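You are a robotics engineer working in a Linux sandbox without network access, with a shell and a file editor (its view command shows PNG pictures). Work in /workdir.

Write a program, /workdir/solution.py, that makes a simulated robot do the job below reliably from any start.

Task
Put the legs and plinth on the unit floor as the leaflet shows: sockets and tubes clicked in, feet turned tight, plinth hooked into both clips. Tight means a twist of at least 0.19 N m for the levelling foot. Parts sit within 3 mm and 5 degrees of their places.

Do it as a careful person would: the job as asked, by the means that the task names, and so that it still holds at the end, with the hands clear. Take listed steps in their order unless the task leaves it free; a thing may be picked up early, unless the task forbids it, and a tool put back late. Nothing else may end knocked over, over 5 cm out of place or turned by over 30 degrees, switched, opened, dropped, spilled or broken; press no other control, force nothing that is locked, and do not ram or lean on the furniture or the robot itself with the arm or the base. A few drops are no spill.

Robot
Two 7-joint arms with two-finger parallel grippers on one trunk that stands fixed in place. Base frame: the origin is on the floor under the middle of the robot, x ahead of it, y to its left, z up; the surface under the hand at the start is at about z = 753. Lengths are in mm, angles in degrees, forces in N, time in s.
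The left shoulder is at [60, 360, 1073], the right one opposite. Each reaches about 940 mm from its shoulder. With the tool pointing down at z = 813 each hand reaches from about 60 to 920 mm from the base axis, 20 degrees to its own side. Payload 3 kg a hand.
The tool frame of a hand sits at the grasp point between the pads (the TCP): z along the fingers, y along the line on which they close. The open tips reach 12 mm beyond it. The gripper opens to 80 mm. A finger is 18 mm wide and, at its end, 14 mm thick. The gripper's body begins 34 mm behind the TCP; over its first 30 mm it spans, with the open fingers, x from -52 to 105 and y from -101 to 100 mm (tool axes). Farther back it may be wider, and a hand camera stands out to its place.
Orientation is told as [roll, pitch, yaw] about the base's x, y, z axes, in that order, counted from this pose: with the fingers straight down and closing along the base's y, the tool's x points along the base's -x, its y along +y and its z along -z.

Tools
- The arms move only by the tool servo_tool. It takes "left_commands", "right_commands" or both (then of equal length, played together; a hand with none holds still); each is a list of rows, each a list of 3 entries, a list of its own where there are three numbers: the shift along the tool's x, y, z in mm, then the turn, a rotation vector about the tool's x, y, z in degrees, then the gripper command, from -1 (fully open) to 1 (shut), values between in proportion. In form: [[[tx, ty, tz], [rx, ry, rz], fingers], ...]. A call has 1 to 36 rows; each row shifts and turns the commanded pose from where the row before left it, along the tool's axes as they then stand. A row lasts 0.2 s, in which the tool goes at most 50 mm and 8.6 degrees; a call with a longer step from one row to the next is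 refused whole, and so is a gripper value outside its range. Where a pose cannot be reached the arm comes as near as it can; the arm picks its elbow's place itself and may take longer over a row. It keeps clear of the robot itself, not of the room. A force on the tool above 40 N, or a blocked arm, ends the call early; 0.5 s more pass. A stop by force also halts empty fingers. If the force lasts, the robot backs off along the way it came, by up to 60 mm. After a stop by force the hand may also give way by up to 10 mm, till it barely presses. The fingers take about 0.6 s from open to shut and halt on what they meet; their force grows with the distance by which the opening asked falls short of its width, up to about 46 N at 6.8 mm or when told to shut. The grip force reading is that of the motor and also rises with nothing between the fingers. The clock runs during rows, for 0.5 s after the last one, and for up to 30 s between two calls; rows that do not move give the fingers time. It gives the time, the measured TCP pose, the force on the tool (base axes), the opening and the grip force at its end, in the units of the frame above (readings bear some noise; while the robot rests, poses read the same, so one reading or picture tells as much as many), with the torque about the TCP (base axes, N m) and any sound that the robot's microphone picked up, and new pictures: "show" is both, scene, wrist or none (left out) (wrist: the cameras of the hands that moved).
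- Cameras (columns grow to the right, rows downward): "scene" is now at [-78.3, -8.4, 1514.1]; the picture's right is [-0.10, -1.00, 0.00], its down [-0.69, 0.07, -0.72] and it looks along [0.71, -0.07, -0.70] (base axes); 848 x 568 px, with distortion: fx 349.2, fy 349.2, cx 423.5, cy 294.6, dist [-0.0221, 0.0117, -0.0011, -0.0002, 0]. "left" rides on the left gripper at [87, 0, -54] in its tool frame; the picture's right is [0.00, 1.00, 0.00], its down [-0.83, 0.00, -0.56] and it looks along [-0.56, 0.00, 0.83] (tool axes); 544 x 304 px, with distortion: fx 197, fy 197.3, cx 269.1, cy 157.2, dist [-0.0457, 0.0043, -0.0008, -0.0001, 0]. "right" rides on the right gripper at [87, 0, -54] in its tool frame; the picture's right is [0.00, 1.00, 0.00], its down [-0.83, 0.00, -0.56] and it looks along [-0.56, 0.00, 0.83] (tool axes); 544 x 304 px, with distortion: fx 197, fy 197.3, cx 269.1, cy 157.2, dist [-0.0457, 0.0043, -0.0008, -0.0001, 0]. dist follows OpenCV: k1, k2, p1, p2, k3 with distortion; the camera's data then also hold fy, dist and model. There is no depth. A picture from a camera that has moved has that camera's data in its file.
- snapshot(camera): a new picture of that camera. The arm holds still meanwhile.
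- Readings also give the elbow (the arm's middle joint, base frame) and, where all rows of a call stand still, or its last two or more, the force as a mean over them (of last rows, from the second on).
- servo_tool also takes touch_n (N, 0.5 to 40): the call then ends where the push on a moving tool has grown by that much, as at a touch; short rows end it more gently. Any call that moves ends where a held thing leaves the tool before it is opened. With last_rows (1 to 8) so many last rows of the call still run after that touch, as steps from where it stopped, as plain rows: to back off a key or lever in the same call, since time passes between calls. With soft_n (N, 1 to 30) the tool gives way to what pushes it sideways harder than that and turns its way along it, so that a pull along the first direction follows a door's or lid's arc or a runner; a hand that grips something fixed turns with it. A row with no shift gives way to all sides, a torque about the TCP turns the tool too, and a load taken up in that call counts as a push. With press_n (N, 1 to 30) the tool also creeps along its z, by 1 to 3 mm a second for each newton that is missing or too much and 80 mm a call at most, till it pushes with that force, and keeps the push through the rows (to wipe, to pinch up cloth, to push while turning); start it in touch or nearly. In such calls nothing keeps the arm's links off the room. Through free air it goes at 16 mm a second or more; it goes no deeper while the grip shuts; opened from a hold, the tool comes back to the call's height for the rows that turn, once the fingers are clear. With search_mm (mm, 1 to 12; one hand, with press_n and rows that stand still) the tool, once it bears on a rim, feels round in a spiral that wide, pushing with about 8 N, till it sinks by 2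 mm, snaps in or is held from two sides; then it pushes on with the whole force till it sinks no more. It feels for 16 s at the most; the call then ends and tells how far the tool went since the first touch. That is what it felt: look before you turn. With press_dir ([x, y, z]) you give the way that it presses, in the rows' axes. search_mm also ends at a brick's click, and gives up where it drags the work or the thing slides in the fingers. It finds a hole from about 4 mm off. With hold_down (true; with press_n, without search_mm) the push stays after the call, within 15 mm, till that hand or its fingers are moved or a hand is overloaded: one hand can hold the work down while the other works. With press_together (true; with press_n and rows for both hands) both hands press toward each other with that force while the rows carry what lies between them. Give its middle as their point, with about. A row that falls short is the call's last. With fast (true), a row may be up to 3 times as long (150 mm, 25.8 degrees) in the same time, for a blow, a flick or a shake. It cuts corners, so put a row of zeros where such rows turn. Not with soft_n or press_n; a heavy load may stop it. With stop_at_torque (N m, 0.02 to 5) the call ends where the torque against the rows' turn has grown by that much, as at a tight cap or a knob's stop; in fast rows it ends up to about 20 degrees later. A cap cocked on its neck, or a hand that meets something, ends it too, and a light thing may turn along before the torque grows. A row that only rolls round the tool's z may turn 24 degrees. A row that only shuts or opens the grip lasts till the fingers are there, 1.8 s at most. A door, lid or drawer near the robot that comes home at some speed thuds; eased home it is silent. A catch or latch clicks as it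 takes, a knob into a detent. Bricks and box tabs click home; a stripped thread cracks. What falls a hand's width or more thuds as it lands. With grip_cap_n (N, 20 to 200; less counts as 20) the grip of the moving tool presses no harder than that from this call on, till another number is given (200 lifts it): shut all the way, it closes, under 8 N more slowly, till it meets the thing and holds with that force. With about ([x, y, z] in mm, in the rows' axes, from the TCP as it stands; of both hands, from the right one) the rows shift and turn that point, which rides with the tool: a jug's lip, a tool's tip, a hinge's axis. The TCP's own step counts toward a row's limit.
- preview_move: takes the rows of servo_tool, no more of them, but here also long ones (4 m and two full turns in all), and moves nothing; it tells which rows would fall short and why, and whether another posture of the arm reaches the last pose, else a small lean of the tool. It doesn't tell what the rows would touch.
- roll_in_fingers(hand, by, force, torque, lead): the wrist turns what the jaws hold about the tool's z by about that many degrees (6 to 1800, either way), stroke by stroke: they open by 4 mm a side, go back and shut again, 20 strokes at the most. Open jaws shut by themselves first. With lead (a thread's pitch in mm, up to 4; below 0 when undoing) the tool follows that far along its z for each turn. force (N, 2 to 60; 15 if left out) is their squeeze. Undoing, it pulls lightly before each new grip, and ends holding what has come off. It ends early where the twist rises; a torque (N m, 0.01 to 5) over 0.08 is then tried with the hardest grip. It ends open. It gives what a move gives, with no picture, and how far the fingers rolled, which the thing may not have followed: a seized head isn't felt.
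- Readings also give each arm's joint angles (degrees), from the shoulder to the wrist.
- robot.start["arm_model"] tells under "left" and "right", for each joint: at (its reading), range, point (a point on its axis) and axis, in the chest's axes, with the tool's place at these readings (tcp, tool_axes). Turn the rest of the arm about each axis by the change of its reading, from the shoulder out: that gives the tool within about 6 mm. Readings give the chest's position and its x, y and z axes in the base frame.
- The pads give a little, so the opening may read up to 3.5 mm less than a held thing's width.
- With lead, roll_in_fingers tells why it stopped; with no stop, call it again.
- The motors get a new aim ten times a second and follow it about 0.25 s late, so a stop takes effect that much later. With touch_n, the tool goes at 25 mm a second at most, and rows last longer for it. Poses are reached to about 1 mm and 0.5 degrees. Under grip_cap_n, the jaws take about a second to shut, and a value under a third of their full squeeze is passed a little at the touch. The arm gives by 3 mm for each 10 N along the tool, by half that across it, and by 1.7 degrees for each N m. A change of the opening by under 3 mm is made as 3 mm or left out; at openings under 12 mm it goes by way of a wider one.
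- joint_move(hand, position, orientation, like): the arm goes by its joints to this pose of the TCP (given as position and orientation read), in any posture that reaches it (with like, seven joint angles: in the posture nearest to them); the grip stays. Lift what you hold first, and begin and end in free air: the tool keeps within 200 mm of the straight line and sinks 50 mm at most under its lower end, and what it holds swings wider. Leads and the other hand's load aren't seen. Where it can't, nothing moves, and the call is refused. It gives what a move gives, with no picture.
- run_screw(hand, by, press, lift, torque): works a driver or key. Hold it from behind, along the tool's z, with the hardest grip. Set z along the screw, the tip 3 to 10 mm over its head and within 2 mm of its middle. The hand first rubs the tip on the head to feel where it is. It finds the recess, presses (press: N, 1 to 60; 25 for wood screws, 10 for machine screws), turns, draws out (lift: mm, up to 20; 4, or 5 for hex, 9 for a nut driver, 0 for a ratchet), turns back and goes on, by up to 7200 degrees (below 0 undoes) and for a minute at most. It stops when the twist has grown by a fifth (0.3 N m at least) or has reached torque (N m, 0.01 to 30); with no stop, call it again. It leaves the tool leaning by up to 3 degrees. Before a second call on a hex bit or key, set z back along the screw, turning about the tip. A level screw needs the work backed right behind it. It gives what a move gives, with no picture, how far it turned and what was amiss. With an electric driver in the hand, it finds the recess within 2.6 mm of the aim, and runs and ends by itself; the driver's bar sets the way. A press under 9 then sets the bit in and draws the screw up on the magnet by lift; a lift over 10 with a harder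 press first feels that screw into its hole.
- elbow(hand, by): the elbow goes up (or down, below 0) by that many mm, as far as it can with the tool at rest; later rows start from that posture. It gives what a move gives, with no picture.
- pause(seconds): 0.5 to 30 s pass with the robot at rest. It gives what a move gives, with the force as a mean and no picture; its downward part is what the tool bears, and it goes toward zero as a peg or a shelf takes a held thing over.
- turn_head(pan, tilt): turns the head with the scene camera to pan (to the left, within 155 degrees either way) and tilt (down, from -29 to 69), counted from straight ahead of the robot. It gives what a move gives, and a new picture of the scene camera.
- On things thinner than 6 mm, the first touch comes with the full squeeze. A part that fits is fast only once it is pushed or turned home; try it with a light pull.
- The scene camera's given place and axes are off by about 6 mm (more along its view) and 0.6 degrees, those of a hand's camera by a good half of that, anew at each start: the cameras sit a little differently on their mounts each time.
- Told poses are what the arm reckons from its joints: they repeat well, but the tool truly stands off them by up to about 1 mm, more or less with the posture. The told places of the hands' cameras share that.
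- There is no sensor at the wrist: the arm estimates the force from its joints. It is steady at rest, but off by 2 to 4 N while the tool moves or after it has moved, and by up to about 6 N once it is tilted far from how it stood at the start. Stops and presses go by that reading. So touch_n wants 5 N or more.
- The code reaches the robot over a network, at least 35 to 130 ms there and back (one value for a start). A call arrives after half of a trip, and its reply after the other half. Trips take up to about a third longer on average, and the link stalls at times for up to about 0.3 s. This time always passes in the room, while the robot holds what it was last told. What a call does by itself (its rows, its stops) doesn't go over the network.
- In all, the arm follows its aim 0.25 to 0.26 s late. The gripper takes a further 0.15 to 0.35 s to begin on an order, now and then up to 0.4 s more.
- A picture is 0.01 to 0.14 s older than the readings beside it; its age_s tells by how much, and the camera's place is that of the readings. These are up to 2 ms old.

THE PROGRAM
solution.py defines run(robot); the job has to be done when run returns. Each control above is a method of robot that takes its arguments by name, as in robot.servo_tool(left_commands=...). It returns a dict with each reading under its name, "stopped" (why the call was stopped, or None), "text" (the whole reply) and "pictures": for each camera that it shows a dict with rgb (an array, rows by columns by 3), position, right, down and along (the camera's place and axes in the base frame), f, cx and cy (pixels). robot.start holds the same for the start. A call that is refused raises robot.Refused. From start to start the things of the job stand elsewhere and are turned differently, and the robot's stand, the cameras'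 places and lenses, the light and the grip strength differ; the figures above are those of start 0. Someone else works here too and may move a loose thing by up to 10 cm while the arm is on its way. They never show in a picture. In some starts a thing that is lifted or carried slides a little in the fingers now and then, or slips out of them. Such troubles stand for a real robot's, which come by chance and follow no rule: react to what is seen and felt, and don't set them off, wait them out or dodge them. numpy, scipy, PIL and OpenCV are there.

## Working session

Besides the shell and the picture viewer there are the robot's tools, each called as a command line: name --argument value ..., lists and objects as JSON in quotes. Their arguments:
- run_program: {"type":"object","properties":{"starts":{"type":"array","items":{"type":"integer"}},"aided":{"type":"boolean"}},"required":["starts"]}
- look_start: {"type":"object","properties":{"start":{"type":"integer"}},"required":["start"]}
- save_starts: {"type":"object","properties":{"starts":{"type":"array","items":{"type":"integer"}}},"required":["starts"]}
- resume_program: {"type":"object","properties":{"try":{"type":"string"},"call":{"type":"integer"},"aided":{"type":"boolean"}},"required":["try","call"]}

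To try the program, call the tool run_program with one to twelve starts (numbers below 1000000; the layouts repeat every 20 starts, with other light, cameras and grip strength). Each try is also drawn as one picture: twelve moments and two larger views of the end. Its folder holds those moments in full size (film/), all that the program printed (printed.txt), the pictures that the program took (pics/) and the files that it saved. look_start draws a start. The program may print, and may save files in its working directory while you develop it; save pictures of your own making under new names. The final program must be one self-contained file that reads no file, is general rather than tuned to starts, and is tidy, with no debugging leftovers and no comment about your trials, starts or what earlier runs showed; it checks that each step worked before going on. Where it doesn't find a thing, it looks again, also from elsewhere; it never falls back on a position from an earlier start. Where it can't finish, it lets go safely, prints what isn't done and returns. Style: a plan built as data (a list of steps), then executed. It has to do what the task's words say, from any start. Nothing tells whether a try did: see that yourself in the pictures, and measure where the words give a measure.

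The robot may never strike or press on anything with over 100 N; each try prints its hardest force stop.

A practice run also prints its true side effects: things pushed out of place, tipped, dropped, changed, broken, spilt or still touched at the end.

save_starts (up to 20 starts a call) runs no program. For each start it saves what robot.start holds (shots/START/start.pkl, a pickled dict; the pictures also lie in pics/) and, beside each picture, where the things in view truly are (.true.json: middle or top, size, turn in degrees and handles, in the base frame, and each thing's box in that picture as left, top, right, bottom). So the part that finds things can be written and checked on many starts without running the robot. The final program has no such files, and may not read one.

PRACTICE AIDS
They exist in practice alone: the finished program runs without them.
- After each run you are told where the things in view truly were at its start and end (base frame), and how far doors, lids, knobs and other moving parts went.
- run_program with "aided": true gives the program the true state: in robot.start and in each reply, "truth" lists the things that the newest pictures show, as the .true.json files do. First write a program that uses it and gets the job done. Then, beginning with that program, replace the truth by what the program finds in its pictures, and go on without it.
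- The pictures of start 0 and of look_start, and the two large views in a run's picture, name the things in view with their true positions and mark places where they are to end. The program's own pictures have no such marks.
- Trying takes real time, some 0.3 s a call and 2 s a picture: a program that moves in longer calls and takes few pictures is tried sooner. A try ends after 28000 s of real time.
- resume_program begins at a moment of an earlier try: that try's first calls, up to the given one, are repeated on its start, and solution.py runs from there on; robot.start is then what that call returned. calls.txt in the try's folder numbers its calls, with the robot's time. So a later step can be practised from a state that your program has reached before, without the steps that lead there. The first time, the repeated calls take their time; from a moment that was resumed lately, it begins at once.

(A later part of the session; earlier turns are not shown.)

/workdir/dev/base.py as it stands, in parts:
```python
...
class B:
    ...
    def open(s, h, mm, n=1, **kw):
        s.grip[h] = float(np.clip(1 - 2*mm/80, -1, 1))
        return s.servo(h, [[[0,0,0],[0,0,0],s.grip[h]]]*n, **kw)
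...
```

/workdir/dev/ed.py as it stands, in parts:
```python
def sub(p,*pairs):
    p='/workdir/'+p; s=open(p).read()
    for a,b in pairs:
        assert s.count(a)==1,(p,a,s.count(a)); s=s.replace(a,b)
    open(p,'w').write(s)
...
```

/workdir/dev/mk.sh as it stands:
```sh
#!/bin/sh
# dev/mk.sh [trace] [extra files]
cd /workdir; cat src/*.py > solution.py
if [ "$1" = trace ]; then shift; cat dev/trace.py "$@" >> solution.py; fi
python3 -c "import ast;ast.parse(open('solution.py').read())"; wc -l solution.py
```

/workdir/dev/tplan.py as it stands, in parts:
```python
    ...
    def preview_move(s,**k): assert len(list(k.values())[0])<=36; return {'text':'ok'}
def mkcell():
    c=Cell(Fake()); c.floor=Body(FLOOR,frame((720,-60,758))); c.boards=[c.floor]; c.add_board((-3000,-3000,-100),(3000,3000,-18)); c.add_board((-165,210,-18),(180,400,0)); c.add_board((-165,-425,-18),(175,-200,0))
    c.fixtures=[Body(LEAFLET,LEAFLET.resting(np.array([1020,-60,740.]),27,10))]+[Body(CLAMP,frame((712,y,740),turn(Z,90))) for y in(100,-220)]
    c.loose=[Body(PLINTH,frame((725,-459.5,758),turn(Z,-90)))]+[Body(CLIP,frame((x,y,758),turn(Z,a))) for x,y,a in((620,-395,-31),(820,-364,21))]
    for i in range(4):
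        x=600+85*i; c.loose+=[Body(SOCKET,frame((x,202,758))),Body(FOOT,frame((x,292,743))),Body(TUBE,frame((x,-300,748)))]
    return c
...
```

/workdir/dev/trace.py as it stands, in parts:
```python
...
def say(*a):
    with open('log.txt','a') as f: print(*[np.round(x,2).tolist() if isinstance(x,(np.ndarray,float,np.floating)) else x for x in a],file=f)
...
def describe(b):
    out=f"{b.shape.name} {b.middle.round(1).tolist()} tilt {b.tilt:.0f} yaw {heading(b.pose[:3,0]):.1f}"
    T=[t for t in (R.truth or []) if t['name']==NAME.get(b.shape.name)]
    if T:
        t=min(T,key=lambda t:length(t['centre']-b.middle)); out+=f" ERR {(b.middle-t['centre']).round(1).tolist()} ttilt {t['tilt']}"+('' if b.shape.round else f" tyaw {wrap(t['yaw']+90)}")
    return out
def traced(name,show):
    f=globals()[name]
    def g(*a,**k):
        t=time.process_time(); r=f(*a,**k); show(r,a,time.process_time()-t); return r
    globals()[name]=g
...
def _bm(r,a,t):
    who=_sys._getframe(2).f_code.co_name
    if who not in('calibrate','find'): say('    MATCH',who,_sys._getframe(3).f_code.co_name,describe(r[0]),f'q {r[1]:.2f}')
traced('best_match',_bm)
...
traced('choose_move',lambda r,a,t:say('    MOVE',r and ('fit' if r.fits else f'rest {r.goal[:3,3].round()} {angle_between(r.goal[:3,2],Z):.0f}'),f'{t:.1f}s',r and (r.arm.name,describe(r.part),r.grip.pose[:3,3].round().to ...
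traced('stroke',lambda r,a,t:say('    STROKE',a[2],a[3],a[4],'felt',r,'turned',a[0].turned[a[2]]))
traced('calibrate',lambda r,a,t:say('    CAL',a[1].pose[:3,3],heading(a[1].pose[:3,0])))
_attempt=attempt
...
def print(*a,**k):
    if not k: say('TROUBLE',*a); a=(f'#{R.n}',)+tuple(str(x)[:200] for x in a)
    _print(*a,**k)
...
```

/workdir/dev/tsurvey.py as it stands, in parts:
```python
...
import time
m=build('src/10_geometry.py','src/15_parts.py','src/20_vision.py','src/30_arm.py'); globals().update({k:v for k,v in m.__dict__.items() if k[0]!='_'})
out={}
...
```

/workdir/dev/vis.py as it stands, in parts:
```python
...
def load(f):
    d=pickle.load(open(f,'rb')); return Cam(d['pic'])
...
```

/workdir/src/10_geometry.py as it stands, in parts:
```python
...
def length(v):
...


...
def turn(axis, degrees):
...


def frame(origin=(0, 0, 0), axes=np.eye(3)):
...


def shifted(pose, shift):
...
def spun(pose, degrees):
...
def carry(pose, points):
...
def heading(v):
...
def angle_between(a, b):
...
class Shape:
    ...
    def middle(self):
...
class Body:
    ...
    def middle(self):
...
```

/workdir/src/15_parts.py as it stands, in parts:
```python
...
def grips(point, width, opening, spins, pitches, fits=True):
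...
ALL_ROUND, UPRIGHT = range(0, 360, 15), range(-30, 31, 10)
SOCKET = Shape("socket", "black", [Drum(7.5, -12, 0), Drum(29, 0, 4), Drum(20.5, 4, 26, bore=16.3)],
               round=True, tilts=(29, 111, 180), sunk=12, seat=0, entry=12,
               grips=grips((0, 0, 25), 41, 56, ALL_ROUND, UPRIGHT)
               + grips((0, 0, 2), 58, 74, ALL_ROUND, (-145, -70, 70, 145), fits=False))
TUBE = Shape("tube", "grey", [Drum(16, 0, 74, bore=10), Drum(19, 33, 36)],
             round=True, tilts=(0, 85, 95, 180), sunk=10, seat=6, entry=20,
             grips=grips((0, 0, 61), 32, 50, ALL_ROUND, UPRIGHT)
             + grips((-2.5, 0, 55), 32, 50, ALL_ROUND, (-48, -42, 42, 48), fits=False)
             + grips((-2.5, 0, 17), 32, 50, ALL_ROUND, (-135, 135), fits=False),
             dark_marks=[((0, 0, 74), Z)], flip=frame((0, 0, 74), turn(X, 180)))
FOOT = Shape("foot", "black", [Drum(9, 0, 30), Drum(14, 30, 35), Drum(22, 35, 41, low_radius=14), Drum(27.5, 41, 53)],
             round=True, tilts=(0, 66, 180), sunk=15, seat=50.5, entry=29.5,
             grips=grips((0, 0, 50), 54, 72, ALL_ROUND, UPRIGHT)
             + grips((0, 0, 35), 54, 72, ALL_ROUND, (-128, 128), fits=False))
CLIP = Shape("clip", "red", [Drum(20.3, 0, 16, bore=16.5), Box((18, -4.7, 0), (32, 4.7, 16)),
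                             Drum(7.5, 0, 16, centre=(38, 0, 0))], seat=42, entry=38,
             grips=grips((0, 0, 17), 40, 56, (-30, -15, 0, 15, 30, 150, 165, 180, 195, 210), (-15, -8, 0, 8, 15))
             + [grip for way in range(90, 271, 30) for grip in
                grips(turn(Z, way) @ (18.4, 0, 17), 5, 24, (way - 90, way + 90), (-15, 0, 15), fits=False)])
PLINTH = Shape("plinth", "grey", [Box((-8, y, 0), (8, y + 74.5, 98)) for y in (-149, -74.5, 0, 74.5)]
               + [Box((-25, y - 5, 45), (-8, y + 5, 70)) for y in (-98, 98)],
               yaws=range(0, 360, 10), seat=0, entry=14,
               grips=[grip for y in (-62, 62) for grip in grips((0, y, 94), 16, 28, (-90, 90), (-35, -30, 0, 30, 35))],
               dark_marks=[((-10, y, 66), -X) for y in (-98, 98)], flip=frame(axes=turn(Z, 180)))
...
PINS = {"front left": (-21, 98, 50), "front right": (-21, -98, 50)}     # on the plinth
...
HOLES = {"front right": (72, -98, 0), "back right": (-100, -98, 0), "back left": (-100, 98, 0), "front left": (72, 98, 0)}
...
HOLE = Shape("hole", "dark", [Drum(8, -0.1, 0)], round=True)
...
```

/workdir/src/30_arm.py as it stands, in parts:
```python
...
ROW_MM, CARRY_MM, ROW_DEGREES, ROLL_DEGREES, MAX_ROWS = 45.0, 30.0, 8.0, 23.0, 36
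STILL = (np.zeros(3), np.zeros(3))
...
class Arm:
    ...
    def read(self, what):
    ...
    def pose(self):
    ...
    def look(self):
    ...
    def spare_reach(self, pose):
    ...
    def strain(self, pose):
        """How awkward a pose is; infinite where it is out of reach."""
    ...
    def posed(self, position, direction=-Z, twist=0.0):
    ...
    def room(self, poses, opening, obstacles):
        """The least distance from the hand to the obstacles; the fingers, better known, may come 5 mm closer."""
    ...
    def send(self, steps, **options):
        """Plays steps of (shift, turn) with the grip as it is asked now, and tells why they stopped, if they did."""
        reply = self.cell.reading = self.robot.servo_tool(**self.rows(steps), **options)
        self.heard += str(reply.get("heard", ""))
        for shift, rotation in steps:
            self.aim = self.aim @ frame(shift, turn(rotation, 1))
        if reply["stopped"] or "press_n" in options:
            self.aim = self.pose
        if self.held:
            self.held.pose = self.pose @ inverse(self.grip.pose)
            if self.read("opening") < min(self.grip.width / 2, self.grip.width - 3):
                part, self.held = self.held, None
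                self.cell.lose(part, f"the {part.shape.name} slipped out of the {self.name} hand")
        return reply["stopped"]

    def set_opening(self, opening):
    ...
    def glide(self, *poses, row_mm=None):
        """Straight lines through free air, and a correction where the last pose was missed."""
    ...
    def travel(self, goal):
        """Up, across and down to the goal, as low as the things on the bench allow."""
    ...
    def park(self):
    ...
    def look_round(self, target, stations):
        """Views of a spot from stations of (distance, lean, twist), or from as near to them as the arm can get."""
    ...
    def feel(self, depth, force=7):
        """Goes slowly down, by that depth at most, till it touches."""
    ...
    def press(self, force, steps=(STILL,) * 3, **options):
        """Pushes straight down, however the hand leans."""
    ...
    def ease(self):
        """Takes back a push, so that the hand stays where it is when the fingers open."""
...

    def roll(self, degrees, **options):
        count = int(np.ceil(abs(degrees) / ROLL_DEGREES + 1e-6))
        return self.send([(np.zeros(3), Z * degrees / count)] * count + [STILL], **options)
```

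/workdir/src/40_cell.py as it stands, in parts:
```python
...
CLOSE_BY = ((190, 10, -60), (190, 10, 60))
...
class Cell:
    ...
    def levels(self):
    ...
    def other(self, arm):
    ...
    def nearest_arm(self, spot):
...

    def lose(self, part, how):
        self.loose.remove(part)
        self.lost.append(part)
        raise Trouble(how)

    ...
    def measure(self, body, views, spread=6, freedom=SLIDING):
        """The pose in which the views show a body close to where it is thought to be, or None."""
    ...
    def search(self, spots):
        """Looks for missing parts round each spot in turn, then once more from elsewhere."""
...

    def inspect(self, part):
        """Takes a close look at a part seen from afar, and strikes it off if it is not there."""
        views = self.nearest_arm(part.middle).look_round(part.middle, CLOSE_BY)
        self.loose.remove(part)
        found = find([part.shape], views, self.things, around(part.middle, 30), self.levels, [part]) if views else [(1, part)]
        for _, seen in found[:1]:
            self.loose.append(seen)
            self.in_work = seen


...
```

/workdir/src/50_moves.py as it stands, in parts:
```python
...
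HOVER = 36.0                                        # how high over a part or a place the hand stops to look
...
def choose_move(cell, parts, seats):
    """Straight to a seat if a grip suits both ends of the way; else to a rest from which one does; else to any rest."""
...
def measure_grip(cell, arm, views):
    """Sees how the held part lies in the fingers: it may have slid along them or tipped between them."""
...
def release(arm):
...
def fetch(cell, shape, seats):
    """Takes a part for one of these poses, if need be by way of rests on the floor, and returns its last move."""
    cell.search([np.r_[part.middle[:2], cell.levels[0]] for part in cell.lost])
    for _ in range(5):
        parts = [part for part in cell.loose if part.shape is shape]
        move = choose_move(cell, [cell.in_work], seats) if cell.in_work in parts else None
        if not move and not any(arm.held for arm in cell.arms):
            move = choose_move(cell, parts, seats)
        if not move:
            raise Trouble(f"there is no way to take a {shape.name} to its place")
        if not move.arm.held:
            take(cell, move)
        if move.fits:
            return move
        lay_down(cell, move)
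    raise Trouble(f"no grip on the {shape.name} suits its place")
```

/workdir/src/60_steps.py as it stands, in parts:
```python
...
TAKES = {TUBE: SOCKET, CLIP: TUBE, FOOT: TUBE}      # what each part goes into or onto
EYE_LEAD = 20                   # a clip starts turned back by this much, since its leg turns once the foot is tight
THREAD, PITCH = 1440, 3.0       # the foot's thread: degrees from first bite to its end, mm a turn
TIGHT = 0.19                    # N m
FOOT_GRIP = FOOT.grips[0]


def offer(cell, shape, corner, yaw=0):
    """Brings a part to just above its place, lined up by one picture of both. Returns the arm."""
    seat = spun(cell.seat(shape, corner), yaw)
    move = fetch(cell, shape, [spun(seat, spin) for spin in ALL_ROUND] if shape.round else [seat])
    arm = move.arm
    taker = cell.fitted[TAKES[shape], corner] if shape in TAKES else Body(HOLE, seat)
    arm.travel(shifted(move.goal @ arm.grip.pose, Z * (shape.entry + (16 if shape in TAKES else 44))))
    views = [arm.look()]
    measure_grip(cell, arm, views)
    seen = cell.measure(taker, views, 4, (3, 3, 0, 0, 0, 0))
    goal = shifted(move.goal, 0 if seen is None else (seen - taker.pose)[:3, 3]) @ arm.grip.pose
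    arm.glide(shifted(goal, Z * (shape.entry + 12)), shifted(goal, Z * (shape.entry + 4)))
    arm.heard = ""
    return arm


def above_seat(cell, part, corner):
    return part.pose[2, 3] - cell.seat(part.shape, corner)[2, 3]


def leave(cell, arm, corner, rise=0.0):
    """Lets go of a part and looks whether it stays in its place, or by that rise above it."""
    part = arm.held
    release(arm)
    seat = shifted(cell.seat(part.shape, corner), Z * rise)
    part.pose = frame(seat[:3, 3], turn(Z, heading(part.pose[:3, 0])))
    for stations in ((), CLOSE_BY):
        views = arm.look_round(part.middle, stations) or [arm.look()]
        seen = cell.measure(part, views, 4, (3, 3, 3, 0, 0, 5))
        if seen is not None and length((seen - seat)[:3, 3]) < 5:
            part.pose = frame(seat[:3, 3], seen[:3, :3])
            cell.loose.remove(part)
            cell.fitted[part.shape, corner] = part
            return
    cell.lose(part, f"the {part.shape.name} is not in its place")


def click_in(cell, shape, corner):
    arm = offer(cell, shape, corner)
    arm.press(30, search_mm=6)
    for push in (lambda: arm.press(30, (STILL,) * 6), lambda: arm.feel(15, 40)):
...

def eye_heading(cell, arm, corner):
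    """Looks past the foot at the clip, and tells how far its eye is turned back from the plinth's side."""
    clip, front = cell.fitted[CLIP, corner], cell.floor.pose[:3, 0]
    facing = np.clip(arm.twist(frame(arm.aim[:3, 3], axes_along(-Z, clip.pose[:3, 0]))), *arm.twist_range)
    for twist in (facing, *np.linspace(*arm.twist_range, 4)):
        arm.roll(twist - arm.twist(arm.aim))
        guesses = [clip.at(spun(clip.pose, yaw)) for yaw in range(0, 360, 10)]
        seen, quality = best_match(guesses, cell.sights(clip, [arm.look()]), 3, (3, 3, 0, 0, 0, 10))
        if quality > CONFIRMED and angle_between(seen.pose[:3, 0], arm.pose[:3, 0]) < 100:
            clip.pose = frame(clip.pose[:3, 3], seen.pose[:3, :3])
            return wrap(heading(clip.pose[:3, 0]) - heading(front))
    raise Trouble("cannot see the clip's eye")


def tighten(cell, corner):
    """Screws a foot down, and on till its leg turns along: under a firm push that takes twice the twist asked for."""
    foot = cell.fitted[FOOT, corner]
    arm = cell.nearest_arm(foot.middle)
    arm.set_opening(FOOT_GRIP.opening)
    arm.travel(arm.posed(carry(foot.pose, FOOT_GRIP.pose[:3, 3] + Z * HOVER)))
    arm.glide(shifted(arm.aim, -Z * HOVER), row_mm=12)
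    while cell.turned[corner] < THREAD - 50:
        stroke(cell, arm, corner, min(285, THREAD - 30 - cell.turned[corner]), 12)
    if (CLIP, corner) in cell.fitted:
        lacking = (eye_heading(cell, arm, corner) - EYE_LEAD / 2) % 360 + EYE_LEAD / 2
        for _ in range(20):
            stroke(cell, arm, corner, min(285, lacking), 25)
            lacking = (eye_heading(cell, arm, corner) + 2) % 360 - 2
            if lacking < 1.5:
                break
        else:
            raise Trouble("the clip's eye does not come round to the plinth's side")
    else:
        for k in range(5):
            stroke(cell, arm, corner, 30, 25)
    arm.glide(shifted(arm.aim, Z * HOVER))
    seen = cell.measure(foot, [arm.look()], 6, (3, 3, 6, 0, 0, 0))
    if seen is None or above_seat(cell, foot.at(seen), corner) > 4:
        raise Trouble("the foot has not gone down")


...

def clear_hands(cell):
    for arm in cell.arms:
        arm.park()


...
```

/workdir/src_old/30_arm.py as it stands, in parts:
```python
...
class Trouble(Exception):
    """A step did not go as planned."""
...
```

View /workdir/pics/m1.png

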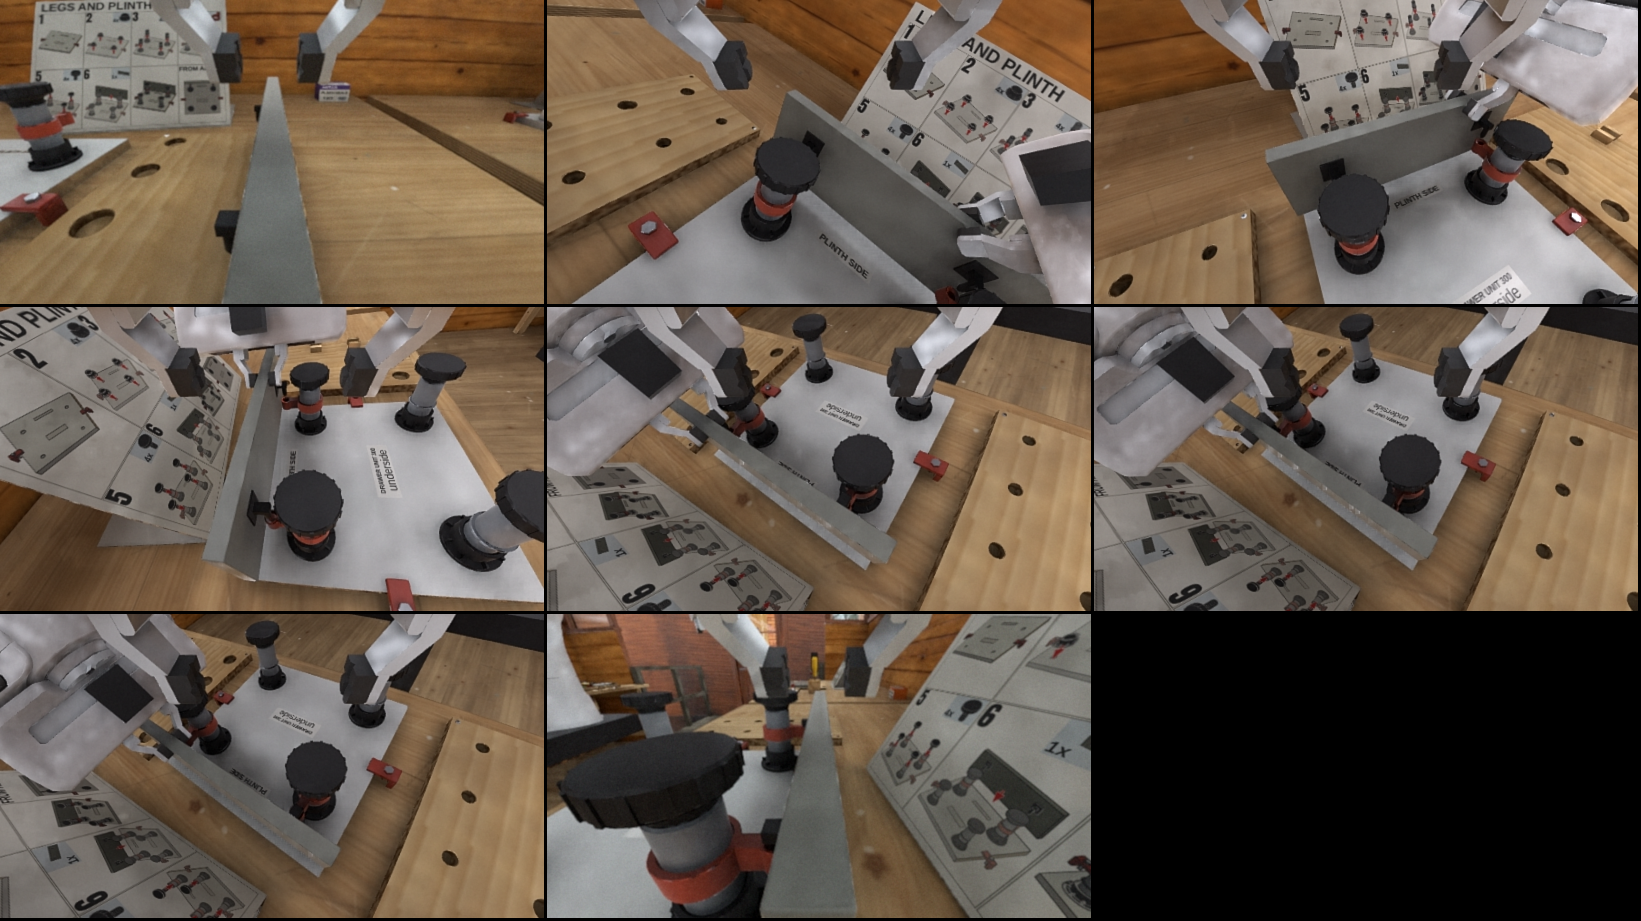

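```bash
cd /workdir && cat dev/ed.py && cat > /tmp/e.py <<'E'
import sys; sys.path.insert(0,'/workdir/dev')
from ed import *
sub('src/15_parts.py',
("""             + [grip for way in range(90, 271, 30)""",
"""             + grips((12.6, 0, 17), 65.8, 80, (90, 270), (-15, -8, 0, 8, 15))
             + [grip for way in range(90, 271, 30)"""))
sub('src/30_arm.py',
("""            if self.read("opening") < min(self.grip.width / 2, self.grip.width - 3):
""","""            if "left the tool" in str(reply["stopped"]) or self.read("opening") < self.grip.width / 2:
"""),
("""    def roll(self, degrees, **options):
        count = int(np.ceil(abs(degrees) / ROLL_DEGREES + 1e-6))
""","""    def roll(self, degrees, row_degrees=ROLL_DEGREES, **options):
        count = int(np.ceil(abs(degrees) / row_degrees + 1e-6))
"""))
s=open('src/60_steps.py').read()
a=s.index('def offer('); b=s.index('def eye_heading(')
s=s[:a]+'''def offer(cell, shape, corner, yaw=0):
    """Brings a part to just above its place, lined up by one picture of both. Returns the arm."""
    seat = spun(cell.seat(shape, corner), yaw)
    move = fetch(cell, shape, [spun(seat, spin) for spin in ALL_ROUND] if shape.round else [seat])
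    arm = move.arm
    taker = cell.fitted[TAKES[shape], corner] if shape in TAKES else Body(HOLE, seat)
    arm.travel(shifted(move.goal @ arm.grip.pose, Z * (shape.entry + (16 if shape in TAKES else 44))))
    views = [arm.look()]
    measure_grip(cell, arm, views)
    seen = cell.measure(taker, views, 4, (3, 3, 0, 0, 0, 0))
    goal = shifted(move.goal, 0 if seen is None else (seen - taker.pose)[:3, 3]) @ arm.grip.pose
    arm.glide(shifted(goal, Z * (shape.entry + 12)), shifted(goal, Z * (shape.entry + 4)))
    arm.heard = ""
    return arm


def above_seat(cell, part, corner):
    return part.pose[2, 3] - cell.seat(part.shape, corner)[2, 3]


def lower(cell, arm, corner):
    """Lets the held part sink in under a light push. Only where it lands on a rim does the hand feel for the way."""
    part = arm.held
    arm.press(8, (STILL,) * 8)
    if above_seat(cell, part, corner) > part.shape.entry - 5:
        arm.press(8, search_mm=7)
    if above_seat(cell, part, corner) > part.shape.entry - 5:
        raise Trouble(f"the {part.shape.name} does not find its way in")


def leave(cell, arm, corner, rise=0.0):
    """Lets go of a part and looks whether it stays in its place, or by that rise above it."""
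    part = arm.held
    release(arm)
    seat = shifted(cell.seat(part.shape, corner), Z * rise)
    part.pose = frame(seat[:3, 3], turn(Z, heading(part.pose[:3, 0])))
    for stations in ((), CLOSE_BY):
        views = arm.look_round(part.middle, stations) or [arm.look()]
        seen = cell.measure(part, views, 6, (3, 3, 3, 0, 0, 5))
        if seen is not None and length((seen - seat)[:3, 3]) < PLAY:
            part.pose = frame(seat[:3, 3], seen[:3, :3])
            return cell.note_fitted(part, corner)
    cell.lose(part, f"the {part.shape.name} is not in its place")


def click_in(cell, shape, corner):
    arm = offer(cell, shape, corner)
    lower(cell, arm, corner)
    for push in (lambda: arm.press(30, (STILL,) * 6), lambda: arm.press(30, search_mm=3), lambda: arm.feel(15, 40)):
        if "snap" not in arm.heard:
            push()
    if "snap" not in arm.heard:
        raise Trouble(f"the {shape.name} did not click in")
    leave(cell, arm, corner)


def slip_on_clip(cell, corner):
    arm = offer(cell, CLIP, corner, EYE_LEAD)
    lower(cell, arm, corner)
    for force in (8, 20):
        if above_seat(cell, arm.held, corner) > 3:
            arm.press(force, (STILL,) * 12)
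    if above_seat(cell, arm.held, corner) > 5:
        raise Trouble("the clip did not slide down to the collar")
    leave(cell, arm, corner)


def start_foot(cell, corner):
    """Sets a foot on its thread. One that has got there already stays: a pull on it would take the tube along."""
    cell.search_for_lost()
    on_thread = shifted(cell.seat(FOOT, corner), Z * THREAD_MM)
    for foot in cell.loose:
        if foot.shape is FOOT and length((foot.pose - on_thread)[:3, 3]) < PLAY:
            foot.pose = on_thread
            return cell.note_fitted(foot, corner)
    arm = offer(cell, FOOT, corner)
    lower(cell, arm, corner)
    if above_seat(cell, arm.held, corner) > THREAD_MM + 3:
        arm.press(15, (STILL,) * 6)
    leave(cell, arm, corner, THREAD_MM)


def stroke(cell, arm, corner, degrees, force, **options):
    """Grips a foot and turns it clockwise under a push. Tells whether the twist stopped it."""
    foot, (low, high) = cell.fitted[FOOT, corner], arm.twist_range
    twist = np.clip(arm.twist(arm.aim), low, high - degrees)
    arm.roll(twist - arm.twist(arm.aim))
    arm.glide(arm.posed(carry(foot.pose, FOOT_GRIP.pose[:3, 3]), twist=twist))
    arm.set_opening(0)
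    if abs(arm.read("opening") - FOOT_GRIP.width) > 3.5:
        arm.set_opening(FOOT_GRIP.opening)
        raise Trouble("the fingers did not get hold of the foot")
    arm.press(force)
    stopped = arm.roll(degrees, press_n=force, **options)
    cell.turned[corner] += arm.twist(arm.pose) - twist
    foot.pose[2, 3] = cell.seat(FOOT, corner)[2, 3] + THREAD_MM * max(0, 1 - cell.turned[corner] / THREAD)
    arm.ease()
    arm.set_opening(FOOT_GRIP.opening)
    if stopped and "torque" not in stopped:
        raise Trouble(f"the turn of the foot was stopped ({stopped})")
    return bool(stopped)


'''+s[b:]
a=s.index('def tighten('); b=s.index('def clear_hands(')
s=s[:a]+'''def turn_eye_forward(cell, arm, corner):
    """Turns the tight foot on, so that the leg and its clip follow, till the eye points to the plinth's side."""
    for _ in range(12):
        lacking = (eye_heading(cell, arm, corner) + 2) % 360 - 2
        if lacking < 1.5:
            return
        stroke(cell, arm, corner, min(LONG_STROKE, lacking), FIRM_PUSH)
    raise Trouble("the clip's eye does not come round to the plinth's side")


def tighten(cell, corner):
    """Screws a foot down till the twist stops it. A firm push keeps the leg from turning along before that."""
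    foot = cell.fitted[FOOT, corner]
    arm = cell.nearest_arm(foot.middle)
    arm.set_opening(FOOT_GRIP.opening)
    arm.travel(arm.posed(carry(foot.pose, FOOT_GRIP.pose[:3, 3] + Z * HOVER)))
    arm.glide(shifted(arm.aim, -Z * HOVER), row_mm=12)
    while cell.turned[corner] < THREAD - 50:
        stroke(cell, arm, corner, min(LONG_STROKE, THREAD - 30 - cell.turned[corner]), 12)
    stops = (stroke(cell, arm, corner, degrees, FIRM_PUSH, row_degrees=6, stop_at_torque=TIGHT + margin)
             for degrees, margin in ((60, 0.12), (200, 0.12), (200, 0.1), (200, 0.08), (200, 0.05)))
    if not any(stops):
        raise Trouble("the foot does not get tight")
    if (CLIP, corner) in cell.fitted:
        turn_eye_forward(cell, arm, corner)
    else:
        stroke(cell, arm, corner, 20, FIRM_PUSH)
    arm.glide(shifted(arm.aim, Z * HOVER))
    seen = cell.measure(foot, [arm.look()], 6, (3, 3, 6, 0, 0, 0))
    if seen is None or above_seat(cell, foot.at(seen), corner) > 4:
        raise Trouble("the foot has not gone down")


def hook_plinth(cell):
    """One hand carries the plinth; the other one's camera tells how it hangs in the fingers."""
    move = fetch(cell, PLINTH, [cell.seat(PLINTH, "front")])
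    arm, watcher, plinth = move.arm, cell.other(move.arm), move.part
    arm.travel(shifted(move.goal @ arm.grip.pose, Z * (PLINTH.entry + 12)))
    views = watcher.look_round(move.goal[:3, 3] + (-20, watcher.side * 70, 60), [(220, 10, watcher.side * twist) for twist in (-60, 0, 60, 120)])
    measure_grip(cell, arm, views)
    for corner in PINS:
        cell.measure(cell.fitted[CLIP, corner], views, 3, (3, 3, 0, 0, 0, 5))
    arm.glide(shifted(move.goal @ arm.grip.pose, Z * (PLINTH.entry + 4)))
    watcher.park()
    lower(cell, arm, "front")
    if above_seat(cell, plinth, "front") > 4:
        raise Trouble("the plinth's pins did not go into the eyes")
    leave(cell, arm, "front")


'''+s[b:]
s=s.replace('''THREAD, PITCH = 1440, 3.0       # the foot's thread: degrees from first bite to its end, mm a turn
TIGHT = 0.19                    # N m
''','''THREAD, THREAD_MM = 1440, 12    # the foot's thread from first bite to its end, in degrees and in mm
TIGHT = 0.19                    # N m
FIRM_PUSH, LONG_STROKE = 30, 285
PLAY = 9                        # how far a part may seem off its place when its leg leans
''')
open('src/60_steps.py','w').write(s)
sub('src/40_cell.py',
("""    def lose(self, part, how):""","""    def note_fitted(self, part, corner):
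        self.loose.remove(part)
        self.fitted[part.shape, corner] = part

    def lose(self, part, how):"""),
("""    def inspect(self, part):""","""    def search_for_lost(self):
        self.search([np.r_[part.middle[:2], self.levels[0]] for part in self.lost])

    def inspect(self, part):"""))
sub('src/50_moves.py',("""    cell.search([np.r_[part.middle[:2], cell.levels[0]] for part in cell.lost])
""","""    cell.search_for_lost()
"""))
E
python3 /tmp/e.py && grep -h "stopped in" runs/0*/printed.txt runs/0*/log.txt | grep -i -o "torque[^;]*\|twist[^;]*" | sort | uniq -c | head
cat > dev/tclip.py <<'E'
from tplan import *
import json
for st in range(20):
    T=json.load(open(glob.glob(f'/workdir/shots/{st}/pics/*scene.true.json')[0])); T=T if isinstance(T,list) else T['things']
    out=[]
    for lv in (-2.5,2.5):
        c=mkcell(); c.loose=[p for p in c.loose if p.shape in (FOOT,PLINTH)]
        for k in HOLES:
            for s in (SOCKET,TUBE): c.fitted[s,k]=Body(s,c.seat(s,k))
        for t in T:
            if t['name']=='plinth clip':
                R=turn(Z,t['yaw']+90); c.loose.append(Body(CLIP,frame(np.r_[(t['centre']-R@CLIP.middle)[:2]+(0,lv/2),758],R)))
        for k in PINS:
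            seat=spun(c.seat(CLIP,k),20); r=choose_move(c,[p for p in c.loose if p.shape is CLIP],[seat])
            out.append(r and f"{'fit' if r.fits else 'REST'} w{r.grip.width:.0f} p{angle_between(r.grip.pose[:3,2],-Z):.0f} tw{[round(float(r.arm.twist(p@r.grip.pose))) for p in(r.part.pose,r.goal)]} sp{r.arm.spare_reach(r.goal@r.grip.pose):.0f}")
            if r: c.loose.remove(r.part); c.fitted[CLIP,k]=r.part.at(seat)
    print(st,out[0],'|',out[1],'|',[o and o[:4] for o in out[2:]])
E
cd dev; ls ../shots | wc -l; python3 tclip.py
```

```text
def sub(p,*pairs):
    p='/workdir/'+p; s=open(p).read()
    for a,b in pairs:
        assert s.count(a)==1,(p,a,s.count(a)); s=s.replace(a,b)
    open(p,'w').write(s)
def between(p,a,b,new):
    p='/workdir/'+p; s=open(p).read(); i=s.index(a); j=s.index(b,i) if b else len(s)
    open(p,'w').write(s[:i]+new+s[j:])
      1 torque': 0.1} p=[619.9, 38.4, 856.9] o=[0.3, 0.0, 81.5] F=[-1.4, -1.8, -1.7] M=[-0.05, -0.14, -0.1] op=52.7 gf=45.6 ['stopped in row 3 (left hand): the torque grew by the amount asked
      1 torque': 0.1} p=[620.0, 38.4, 857.0] o=[0.2, 0.0, 81.6] F=[-1.4, -1.2, -0.5] M=[-0.27, -0.29, 0.05] op=68.8 gf=0.1 ['stopped in row 3 (left hand): the torque grew by the amount asked
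      1 torque': 0.2, 'press_n': 10} p=[620.2, 38.4, 856.7] o=[0.5, -0.1, 69.4] F=[0.2, -1.8, 0.6] M=[-0.03, -0.2, 0.15] op=52.7 gf=46.2 ['stopped in row 3 (left hand): the torque grew by the amount asked
      1 torque': 0.2, 'press_n': 20} p=[620.6, 38.2, 856.7] o=[0.7, 0.0, 50.9] F=[0.2, -1.1, -0.2] M=[-0.09, -0.02, 0.0] op=52.7 gf=45.8 ['stopped in row 3 (left hand): the torque grew by the amount asked
      1 torque': 0.2, 'press_n': 30} p=[621.0, 38.0, 856.7] o=[0.9, 0.1, 50.0] F=[-5.3, 0.2, 4.3] M=[-0.05, -0.3, -0.11] op=52.7 gf=46.0 ['stopped in row 3 (left hand): the torque grew by the amount asked
      1 torque': 0.2} p=[620.1, 38.4, 856.9] o=[0.3, 0.0, 69.3] F=[0.2, -2.7, -0.5] M=[0.3, 0.0, 0.03] op=52.7 gf=45.5 ['stopped in row 3 (left hand): the torque grew by the amount asked
      1 torque': 0.3, 'press_n': 20} p=[620.7, 38.2, 856.7] o=[0.8, 0.0, 50.7] F=[0.1, -1.1, -0.2] M=[0.11, 0.03, 0.13] op=52.7 gf=46.0 ['stopped in row 3 (left hand): the torque grew by the amount asked
      1 torque': 0.3, 'press_n': 30} p=[621.5, 37.6, 856.7] o=[1.1, 0.2, 48.3] F=[-7.3, 0.1, 4.1] M=[-0.12, -0.34, -0.09] op=52.7 gf=46.1 ['stopped in row 4 (left hand): the torque grew by the amount asked
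      1 torque': 0.3} p=[620.7,37.6,852.9] o=[-0.3,-0.3,-78.6] F=[-4.0,-0.4,0.6] Mz=-0.04 op=54.6 q4=104.8 q7=-39.5 ['stopped in row 17 (left hand): the torque grew by the amount asked
      1 torque': 0.3} p=[620.9,-158.4,850.7] o=[-0.1,-0.6,-116.4] F=[-4.5,0.8,2.2] Mz=-0.05 op=54.6 q4=66.6 q7=-65.5 ['stopped in row 10 (left hand): the torque grew by the amount asked
20Traceback (most recent call last):
  File "/workdir/dev/tclip.py", line 14, in <module>
    seat=spun(c.seat(CLIP,k),20); r=choose_move(c,[p for p in c.loose if p.shape is CLIP],[seat])
                                    ~~~~~~~~~~~^^^^^^^^^^^^^^^^^^^^^^^^^^^^^^^^^^^^^^^^^^^^^^^^^^
  File "src/50_moves.py", line 75, in choose_move
    move = next(filter(Move.is_possible, itertools.islice(candidates, 40)), None)
  File "src/50_moves.py", line 18, in is_possible
    return self.arm.cell.use(self.arm).can_reach(*pick, self.goal @ self.grip.pose)
           ~~~~~~~~~~~~~~~~~^^^^^^^^^^
  File "src/40_cell.py", line 42, in use
    self.other(arm).park()
    ~~~~~~~~~~~~~~~~~~~~^^
  File "src/30_arm.py", line 182, in park
    self.travel(rest)
    ~~~~~~~~~~~^^^^^^
  File "src/30_arm.py", line 176, in travel
    return self.glide(*rise, *poses[1:-1], *(poses[-1:] if height > goal[2, 3] + 1 else []), goal)
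           ~~~~~~~~~~^^^^^^^^^^^^^^^^^^^^^^^^^^^^^^^^^^^^^^^^^^^^^^^^^^^^^^^^^^^^^^^^^^^^^^^^^^^^^
  File "src/30_arm.py", line 157, in glide
    stopped = self.send(steps[first:first + MAX_ROWS])
  File "src/30_arm.py", line 125, in send
    reply = self.cell.reading = self.robot.servo_tool(**self.rows(steps), **options)
                                ^^^^^^^^^^^^^^^^^^^^^
AttributeError: 'Fake' object has no attribute 'servo_tool'
```

```bash
cd /workdir/dev && sed -i 's/^def mkcell():/m.Arm.park=lambda s:None\ndef mkcell():/' tplan.py && python3 tclip.py
```

```text
0 REST w5 p0 tw[70, 87] sp159 | fit w66 p8 tw[104, 88] sp36 | ['REST', 'fit ']
1 fit w40 p15 tw[50, 26] sp17 | fit w66 p0 tw[83, 86] sp34 | ['fit ', 'fit ']
2 REST w66 p0 tw[86, 100] sp89 | fit w66 p0 tw[87, 86] sp34 | ['REST', 'fit ']
3 REST w5 p0 tw[-41, 12] sp95 | fit w66 p15 tw[80, 91] sp36 | ['REST', 'fit ']
4 fit w40 p15 tw[53, 26] sp17 | REST w5 p15 tw[79, 94] sp159 | ['fit ', 'REST']
5 REST w66 p8 tw[83, 103] sp83 | None | ['REST', None]
6 REST w66 p0 tw[85, 100] sp89 | fit w66 p0 tw[88, 86] sp34 | ['REST', 'fit ']
7 REST w5 p15 tw[73, 94] sp159 | fit w66 p8 tw[89, 88] sp36 | ['REST', 'fit ']
8 REST w66 p0 tw[87, 100] sp89 | fit w66 p15 tw[100, 91] sp36 | ['REST', 'fit ']
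9 REST w5 p15 tw[72, 94] sp159 | fit w66 p0 tw[79, 86] sp34 | ['REST', 'fit ']
10 REST w5 p15 tw[74, 94] sp159 | fit w66 p8 tw[93, 88] sp36 | ['REST', 'fit ']
11 REST w5 p0 tw[68, 87] sp159 | fit w66 p0 tw[76, 86] sp34 | ['REST', 'fit ']
12 REST w66 p0 tw[87, 100] sp89 | fit w66 p15 tw[99, 91] sp36 | ['REST', 'fit ']
13 REST w66 p0 tw[67, 100] sp89 | REST w5 p15 tw[79, 94] sp159 | ['REST', 'REST']
14 REST w66 p0 tw[71, 100] sp89 | fit w66 p0 tw[98, 86] sp34 | ['REST', 'fit ']
15 REST w5 p0 tw[63, 87] sp159 | None | ['REST', None]
16 fit w40 p15 tw[58, 43] sp10 | fit w66 p0 tw[91, 86] sp34 | ['fit ', 'fit ']
17 REST w5 p0 tw[61, 87] sp159 | fit w66 p0 tw[77, 86] sp34 | ['REST', 'fit ']
18 fit w40 p15 tw[45, 26] sp17 | fit w66 p0 tw[102, 86] sp34 | ['fit ', 'fit ']
19 REST w66 p0 tw[86, 100] sp89 | fit w66 p8 tw[88, 88] sp36 | ['REST', 'fit ']
```

```bash
cd /workdir/dev && cat > t1.py <<'E'
from tplan import *
import json
for st in (5,15,4,13):
    T=json.load(open(glob.glob(f'/workdir/shots/{st}/pics/*scene.true.json')[0])); T=T if isinstance(T,list) else T['things']
    c=mkcell(); c.loose=[p for p in c.loose if p.shape in (FOOT,PLINTH)]
    arm=c.arms[1]
    for t in T:
        if t['name']=='plinth clip':
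            R=turn(Z,t['yaw']+90); b=Body(CLIP,frame(np.r_[(t['centre']-R@CLIP.middle)[:2],758],R))
            res=[]
            for g in CLIP.grips:
                p=b.pose@g.pose
                if np.isfinite(arm.strain(p)): res.append((round(arm.room([shifted(p,Z*r) for r in(0,18,36,60)],g.opening,c.boards+c.things+[b]),1),g.width,round(angle_between(g.pose[:3,2],-Z)),round(float(arm.twist(p))),round(arm.room([p],g.opening,c.loose),1)))
            print(st,b.pose[:2,3],t['yaw']+90,sorted(res)[::-1][:3])
E
python3 t1.py
```

```text
5 [ 630.4 -395. ] 0.0 [(6.0, 65.8, 15, 94, 6.0), (6.0, 5, 15, 94, 6.0), (6.0, 5, 15, 64, 6.0)]
5 [ 752.49 -396.54] 7.0 [(8.9, 65.8, 8, 84, 9.9), (8.1, 65.8, 15, 87, 16.8), (7.5, 5, 15, 87, 13.0)]
15 [ 618.59 -394.19] 10.0 [(6.3, 65.8, 15, 85, 6.3), (6.3, 5, 15, 85, 6.3), (5.9, 5, 15, 53, 5.9)]
15 [ 758.45 -369.9 ] -5.0 [(10.0, 65.8, 0, 94, 27.3), (9.7, 5, 0, 94, 30.0), (9.7, 5, 0, 64, 12.6)]
4 [ 617.2  -367.51] -31.0 [(10.0, 40, 0, 60, 13.8), (10.0, 40, 0, 45, 12.2), (9.7, 5, 0, 90, 17.1)]
4 [ 800.77 -377.95] -14.0 [(9.7, 5, 0, 103, 23.7), (7.9, 5, 0, 72, 7.9), (7.5, 5, 15, 79, 22.1)]
13 [ 636.24 -387.52] 21.0 [(10.0, 65.8, 0, 67, 14.2), (8.9, 65.8, 8, 71, 17.6), (8.1, 65.8, 15, 75, 18.8)]
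13 [ 805.83 -380.74] -15.0 [(9.7, 5, 0, 104, 21.2), (7.5, 5, 15, 80, 18.0), (4.2, 5, 15, -42, 4.2)]
```

```bash
cd /workdir && sed -i 's/+ grips((12.6, 0, 17), 65.8, 80, (90, 270), (-15, -8, 0, 8, 15))/+ grips((12.6, 0, 17.5), 65.8, 80, (90, 270), range(-24, 25, 8))/' src/15_parts.py && cd dev && python3 t1.py && python3 tclip.py | grep -c None
```

```text
5 [ 630.4 -395. ] 0.0 [(7.9, 65.8, 24, 99, 16.1), (7.4, 65.8, 16, 95, 7.4), (6.0, 5, 15, 94, 6.0)]
5 [ 752.49 -396.54] 7.0 [(9.4, 65.8, 8, 84, 9.9), (8.5, 65.8, 16, 87, 17.8), (7.9, 65.8, 24, 91, 26.4)]
15 [ 618.59 -394.19] 10.0 [(7.9, 65.8, 24, 90, 16.6), (7.7, 65.8, 16, 86, 7.7), (6.3, 5, 15, 85, 6.3)]
15 [ 758.45 -369.9 ] -5.0 [(10.5, 65.8, 0, 94, 27.3), (9.7, 5, 0, 94, 30.0), (9.7, 5, 0, 64, 12.6)]
4 [ 617.2  -367.51] -31.0 [(10.0, 40, 0, 60, 13.8), (10.0, 40, 0, 45, 12.2), (9.7, 5, 0, 90, 17.1)]
4 [ 800.77 -377.95] -14.0 [(9.7, 5, 0, 103, 23.7), (7.9, 5, 0, 72, 7.9), (7.5, 5, 15, 79, 22.1)]
13 [ 636.24 -387.52] 21.0 [(10.5, 65.8, 0, 67, 14.2), (9.4, 65.8, 8, 71, 17.6), (8.5, 65.8, 16, 75, 19.5)]
13 [ 805.83 -380.74] -15.0 [(9.7, 5, 0, 104, 21.2), (7.5, 5, 15, 80, 18.0), (4.2, 5, 15, -42, 4.2)]
0
```

```bash
cd /workdir && cat > /tmp/e.py <<'E'
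import sys; sys.path.insert(0,'/workdir/dev')
from ed import *
sub('dev/trace.py',
("""traced('stroke',lambda r,a,t:say('    STROKE',a[2],a[3],a[4],'felt',r,'turned',a[0].turned[a[2]]))
""","""traced('stroke',lambda r,a,t:say('    STROKE',a[2],a[3],a[4],'stop',r,'turned',a[0].turned[a[2]]))
_look=Arm.look
def look(self):
    v=_look(self); v.n=R.n; return v
Arm.look=look
FITS=[]
def keep(who,cell,body,views,**k):
    FITS.append(dict(who=who,shape=body.shape.name,pose=body.pose.copy(),ground=body.ground,ns=[v.n for v in views],things=[(t.shape.name,t.pose.copy(),t.ground) for t in cell.things if t is not body],**k))
    pickle.dump(FITS,open('fits.pkl','wb'))
_measure=Cell.measure
def measure(self,body,views,*a,**k):
    keep(_sys._getframe(1).f_code.co_name,self,body,views); say('    PRIOR',_sys._getframe(1).f_code.co_name,describe(body)); return _measure(self,body,views,*a,**k)
Cell.measure=measure
_mg=measure_grip
def measure_grip(cell,arm,views):
    keep('grip',cell,arm.held,views,tool=arm.pose); say('    PRIOR grip',describe(arm.held)); return _mg(cell,arm,views)
"""),
("""    if who not in('calibrate','find'): say('    MATCH',who,_sys._getframe(3).f_code.co_name,""","""    if who not in('calibrate','find'): say('    MATCH',who,"""))
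E
python3 /tmp/e.py && dev/mk.sh trace
```

```text
1428 solution.py
```

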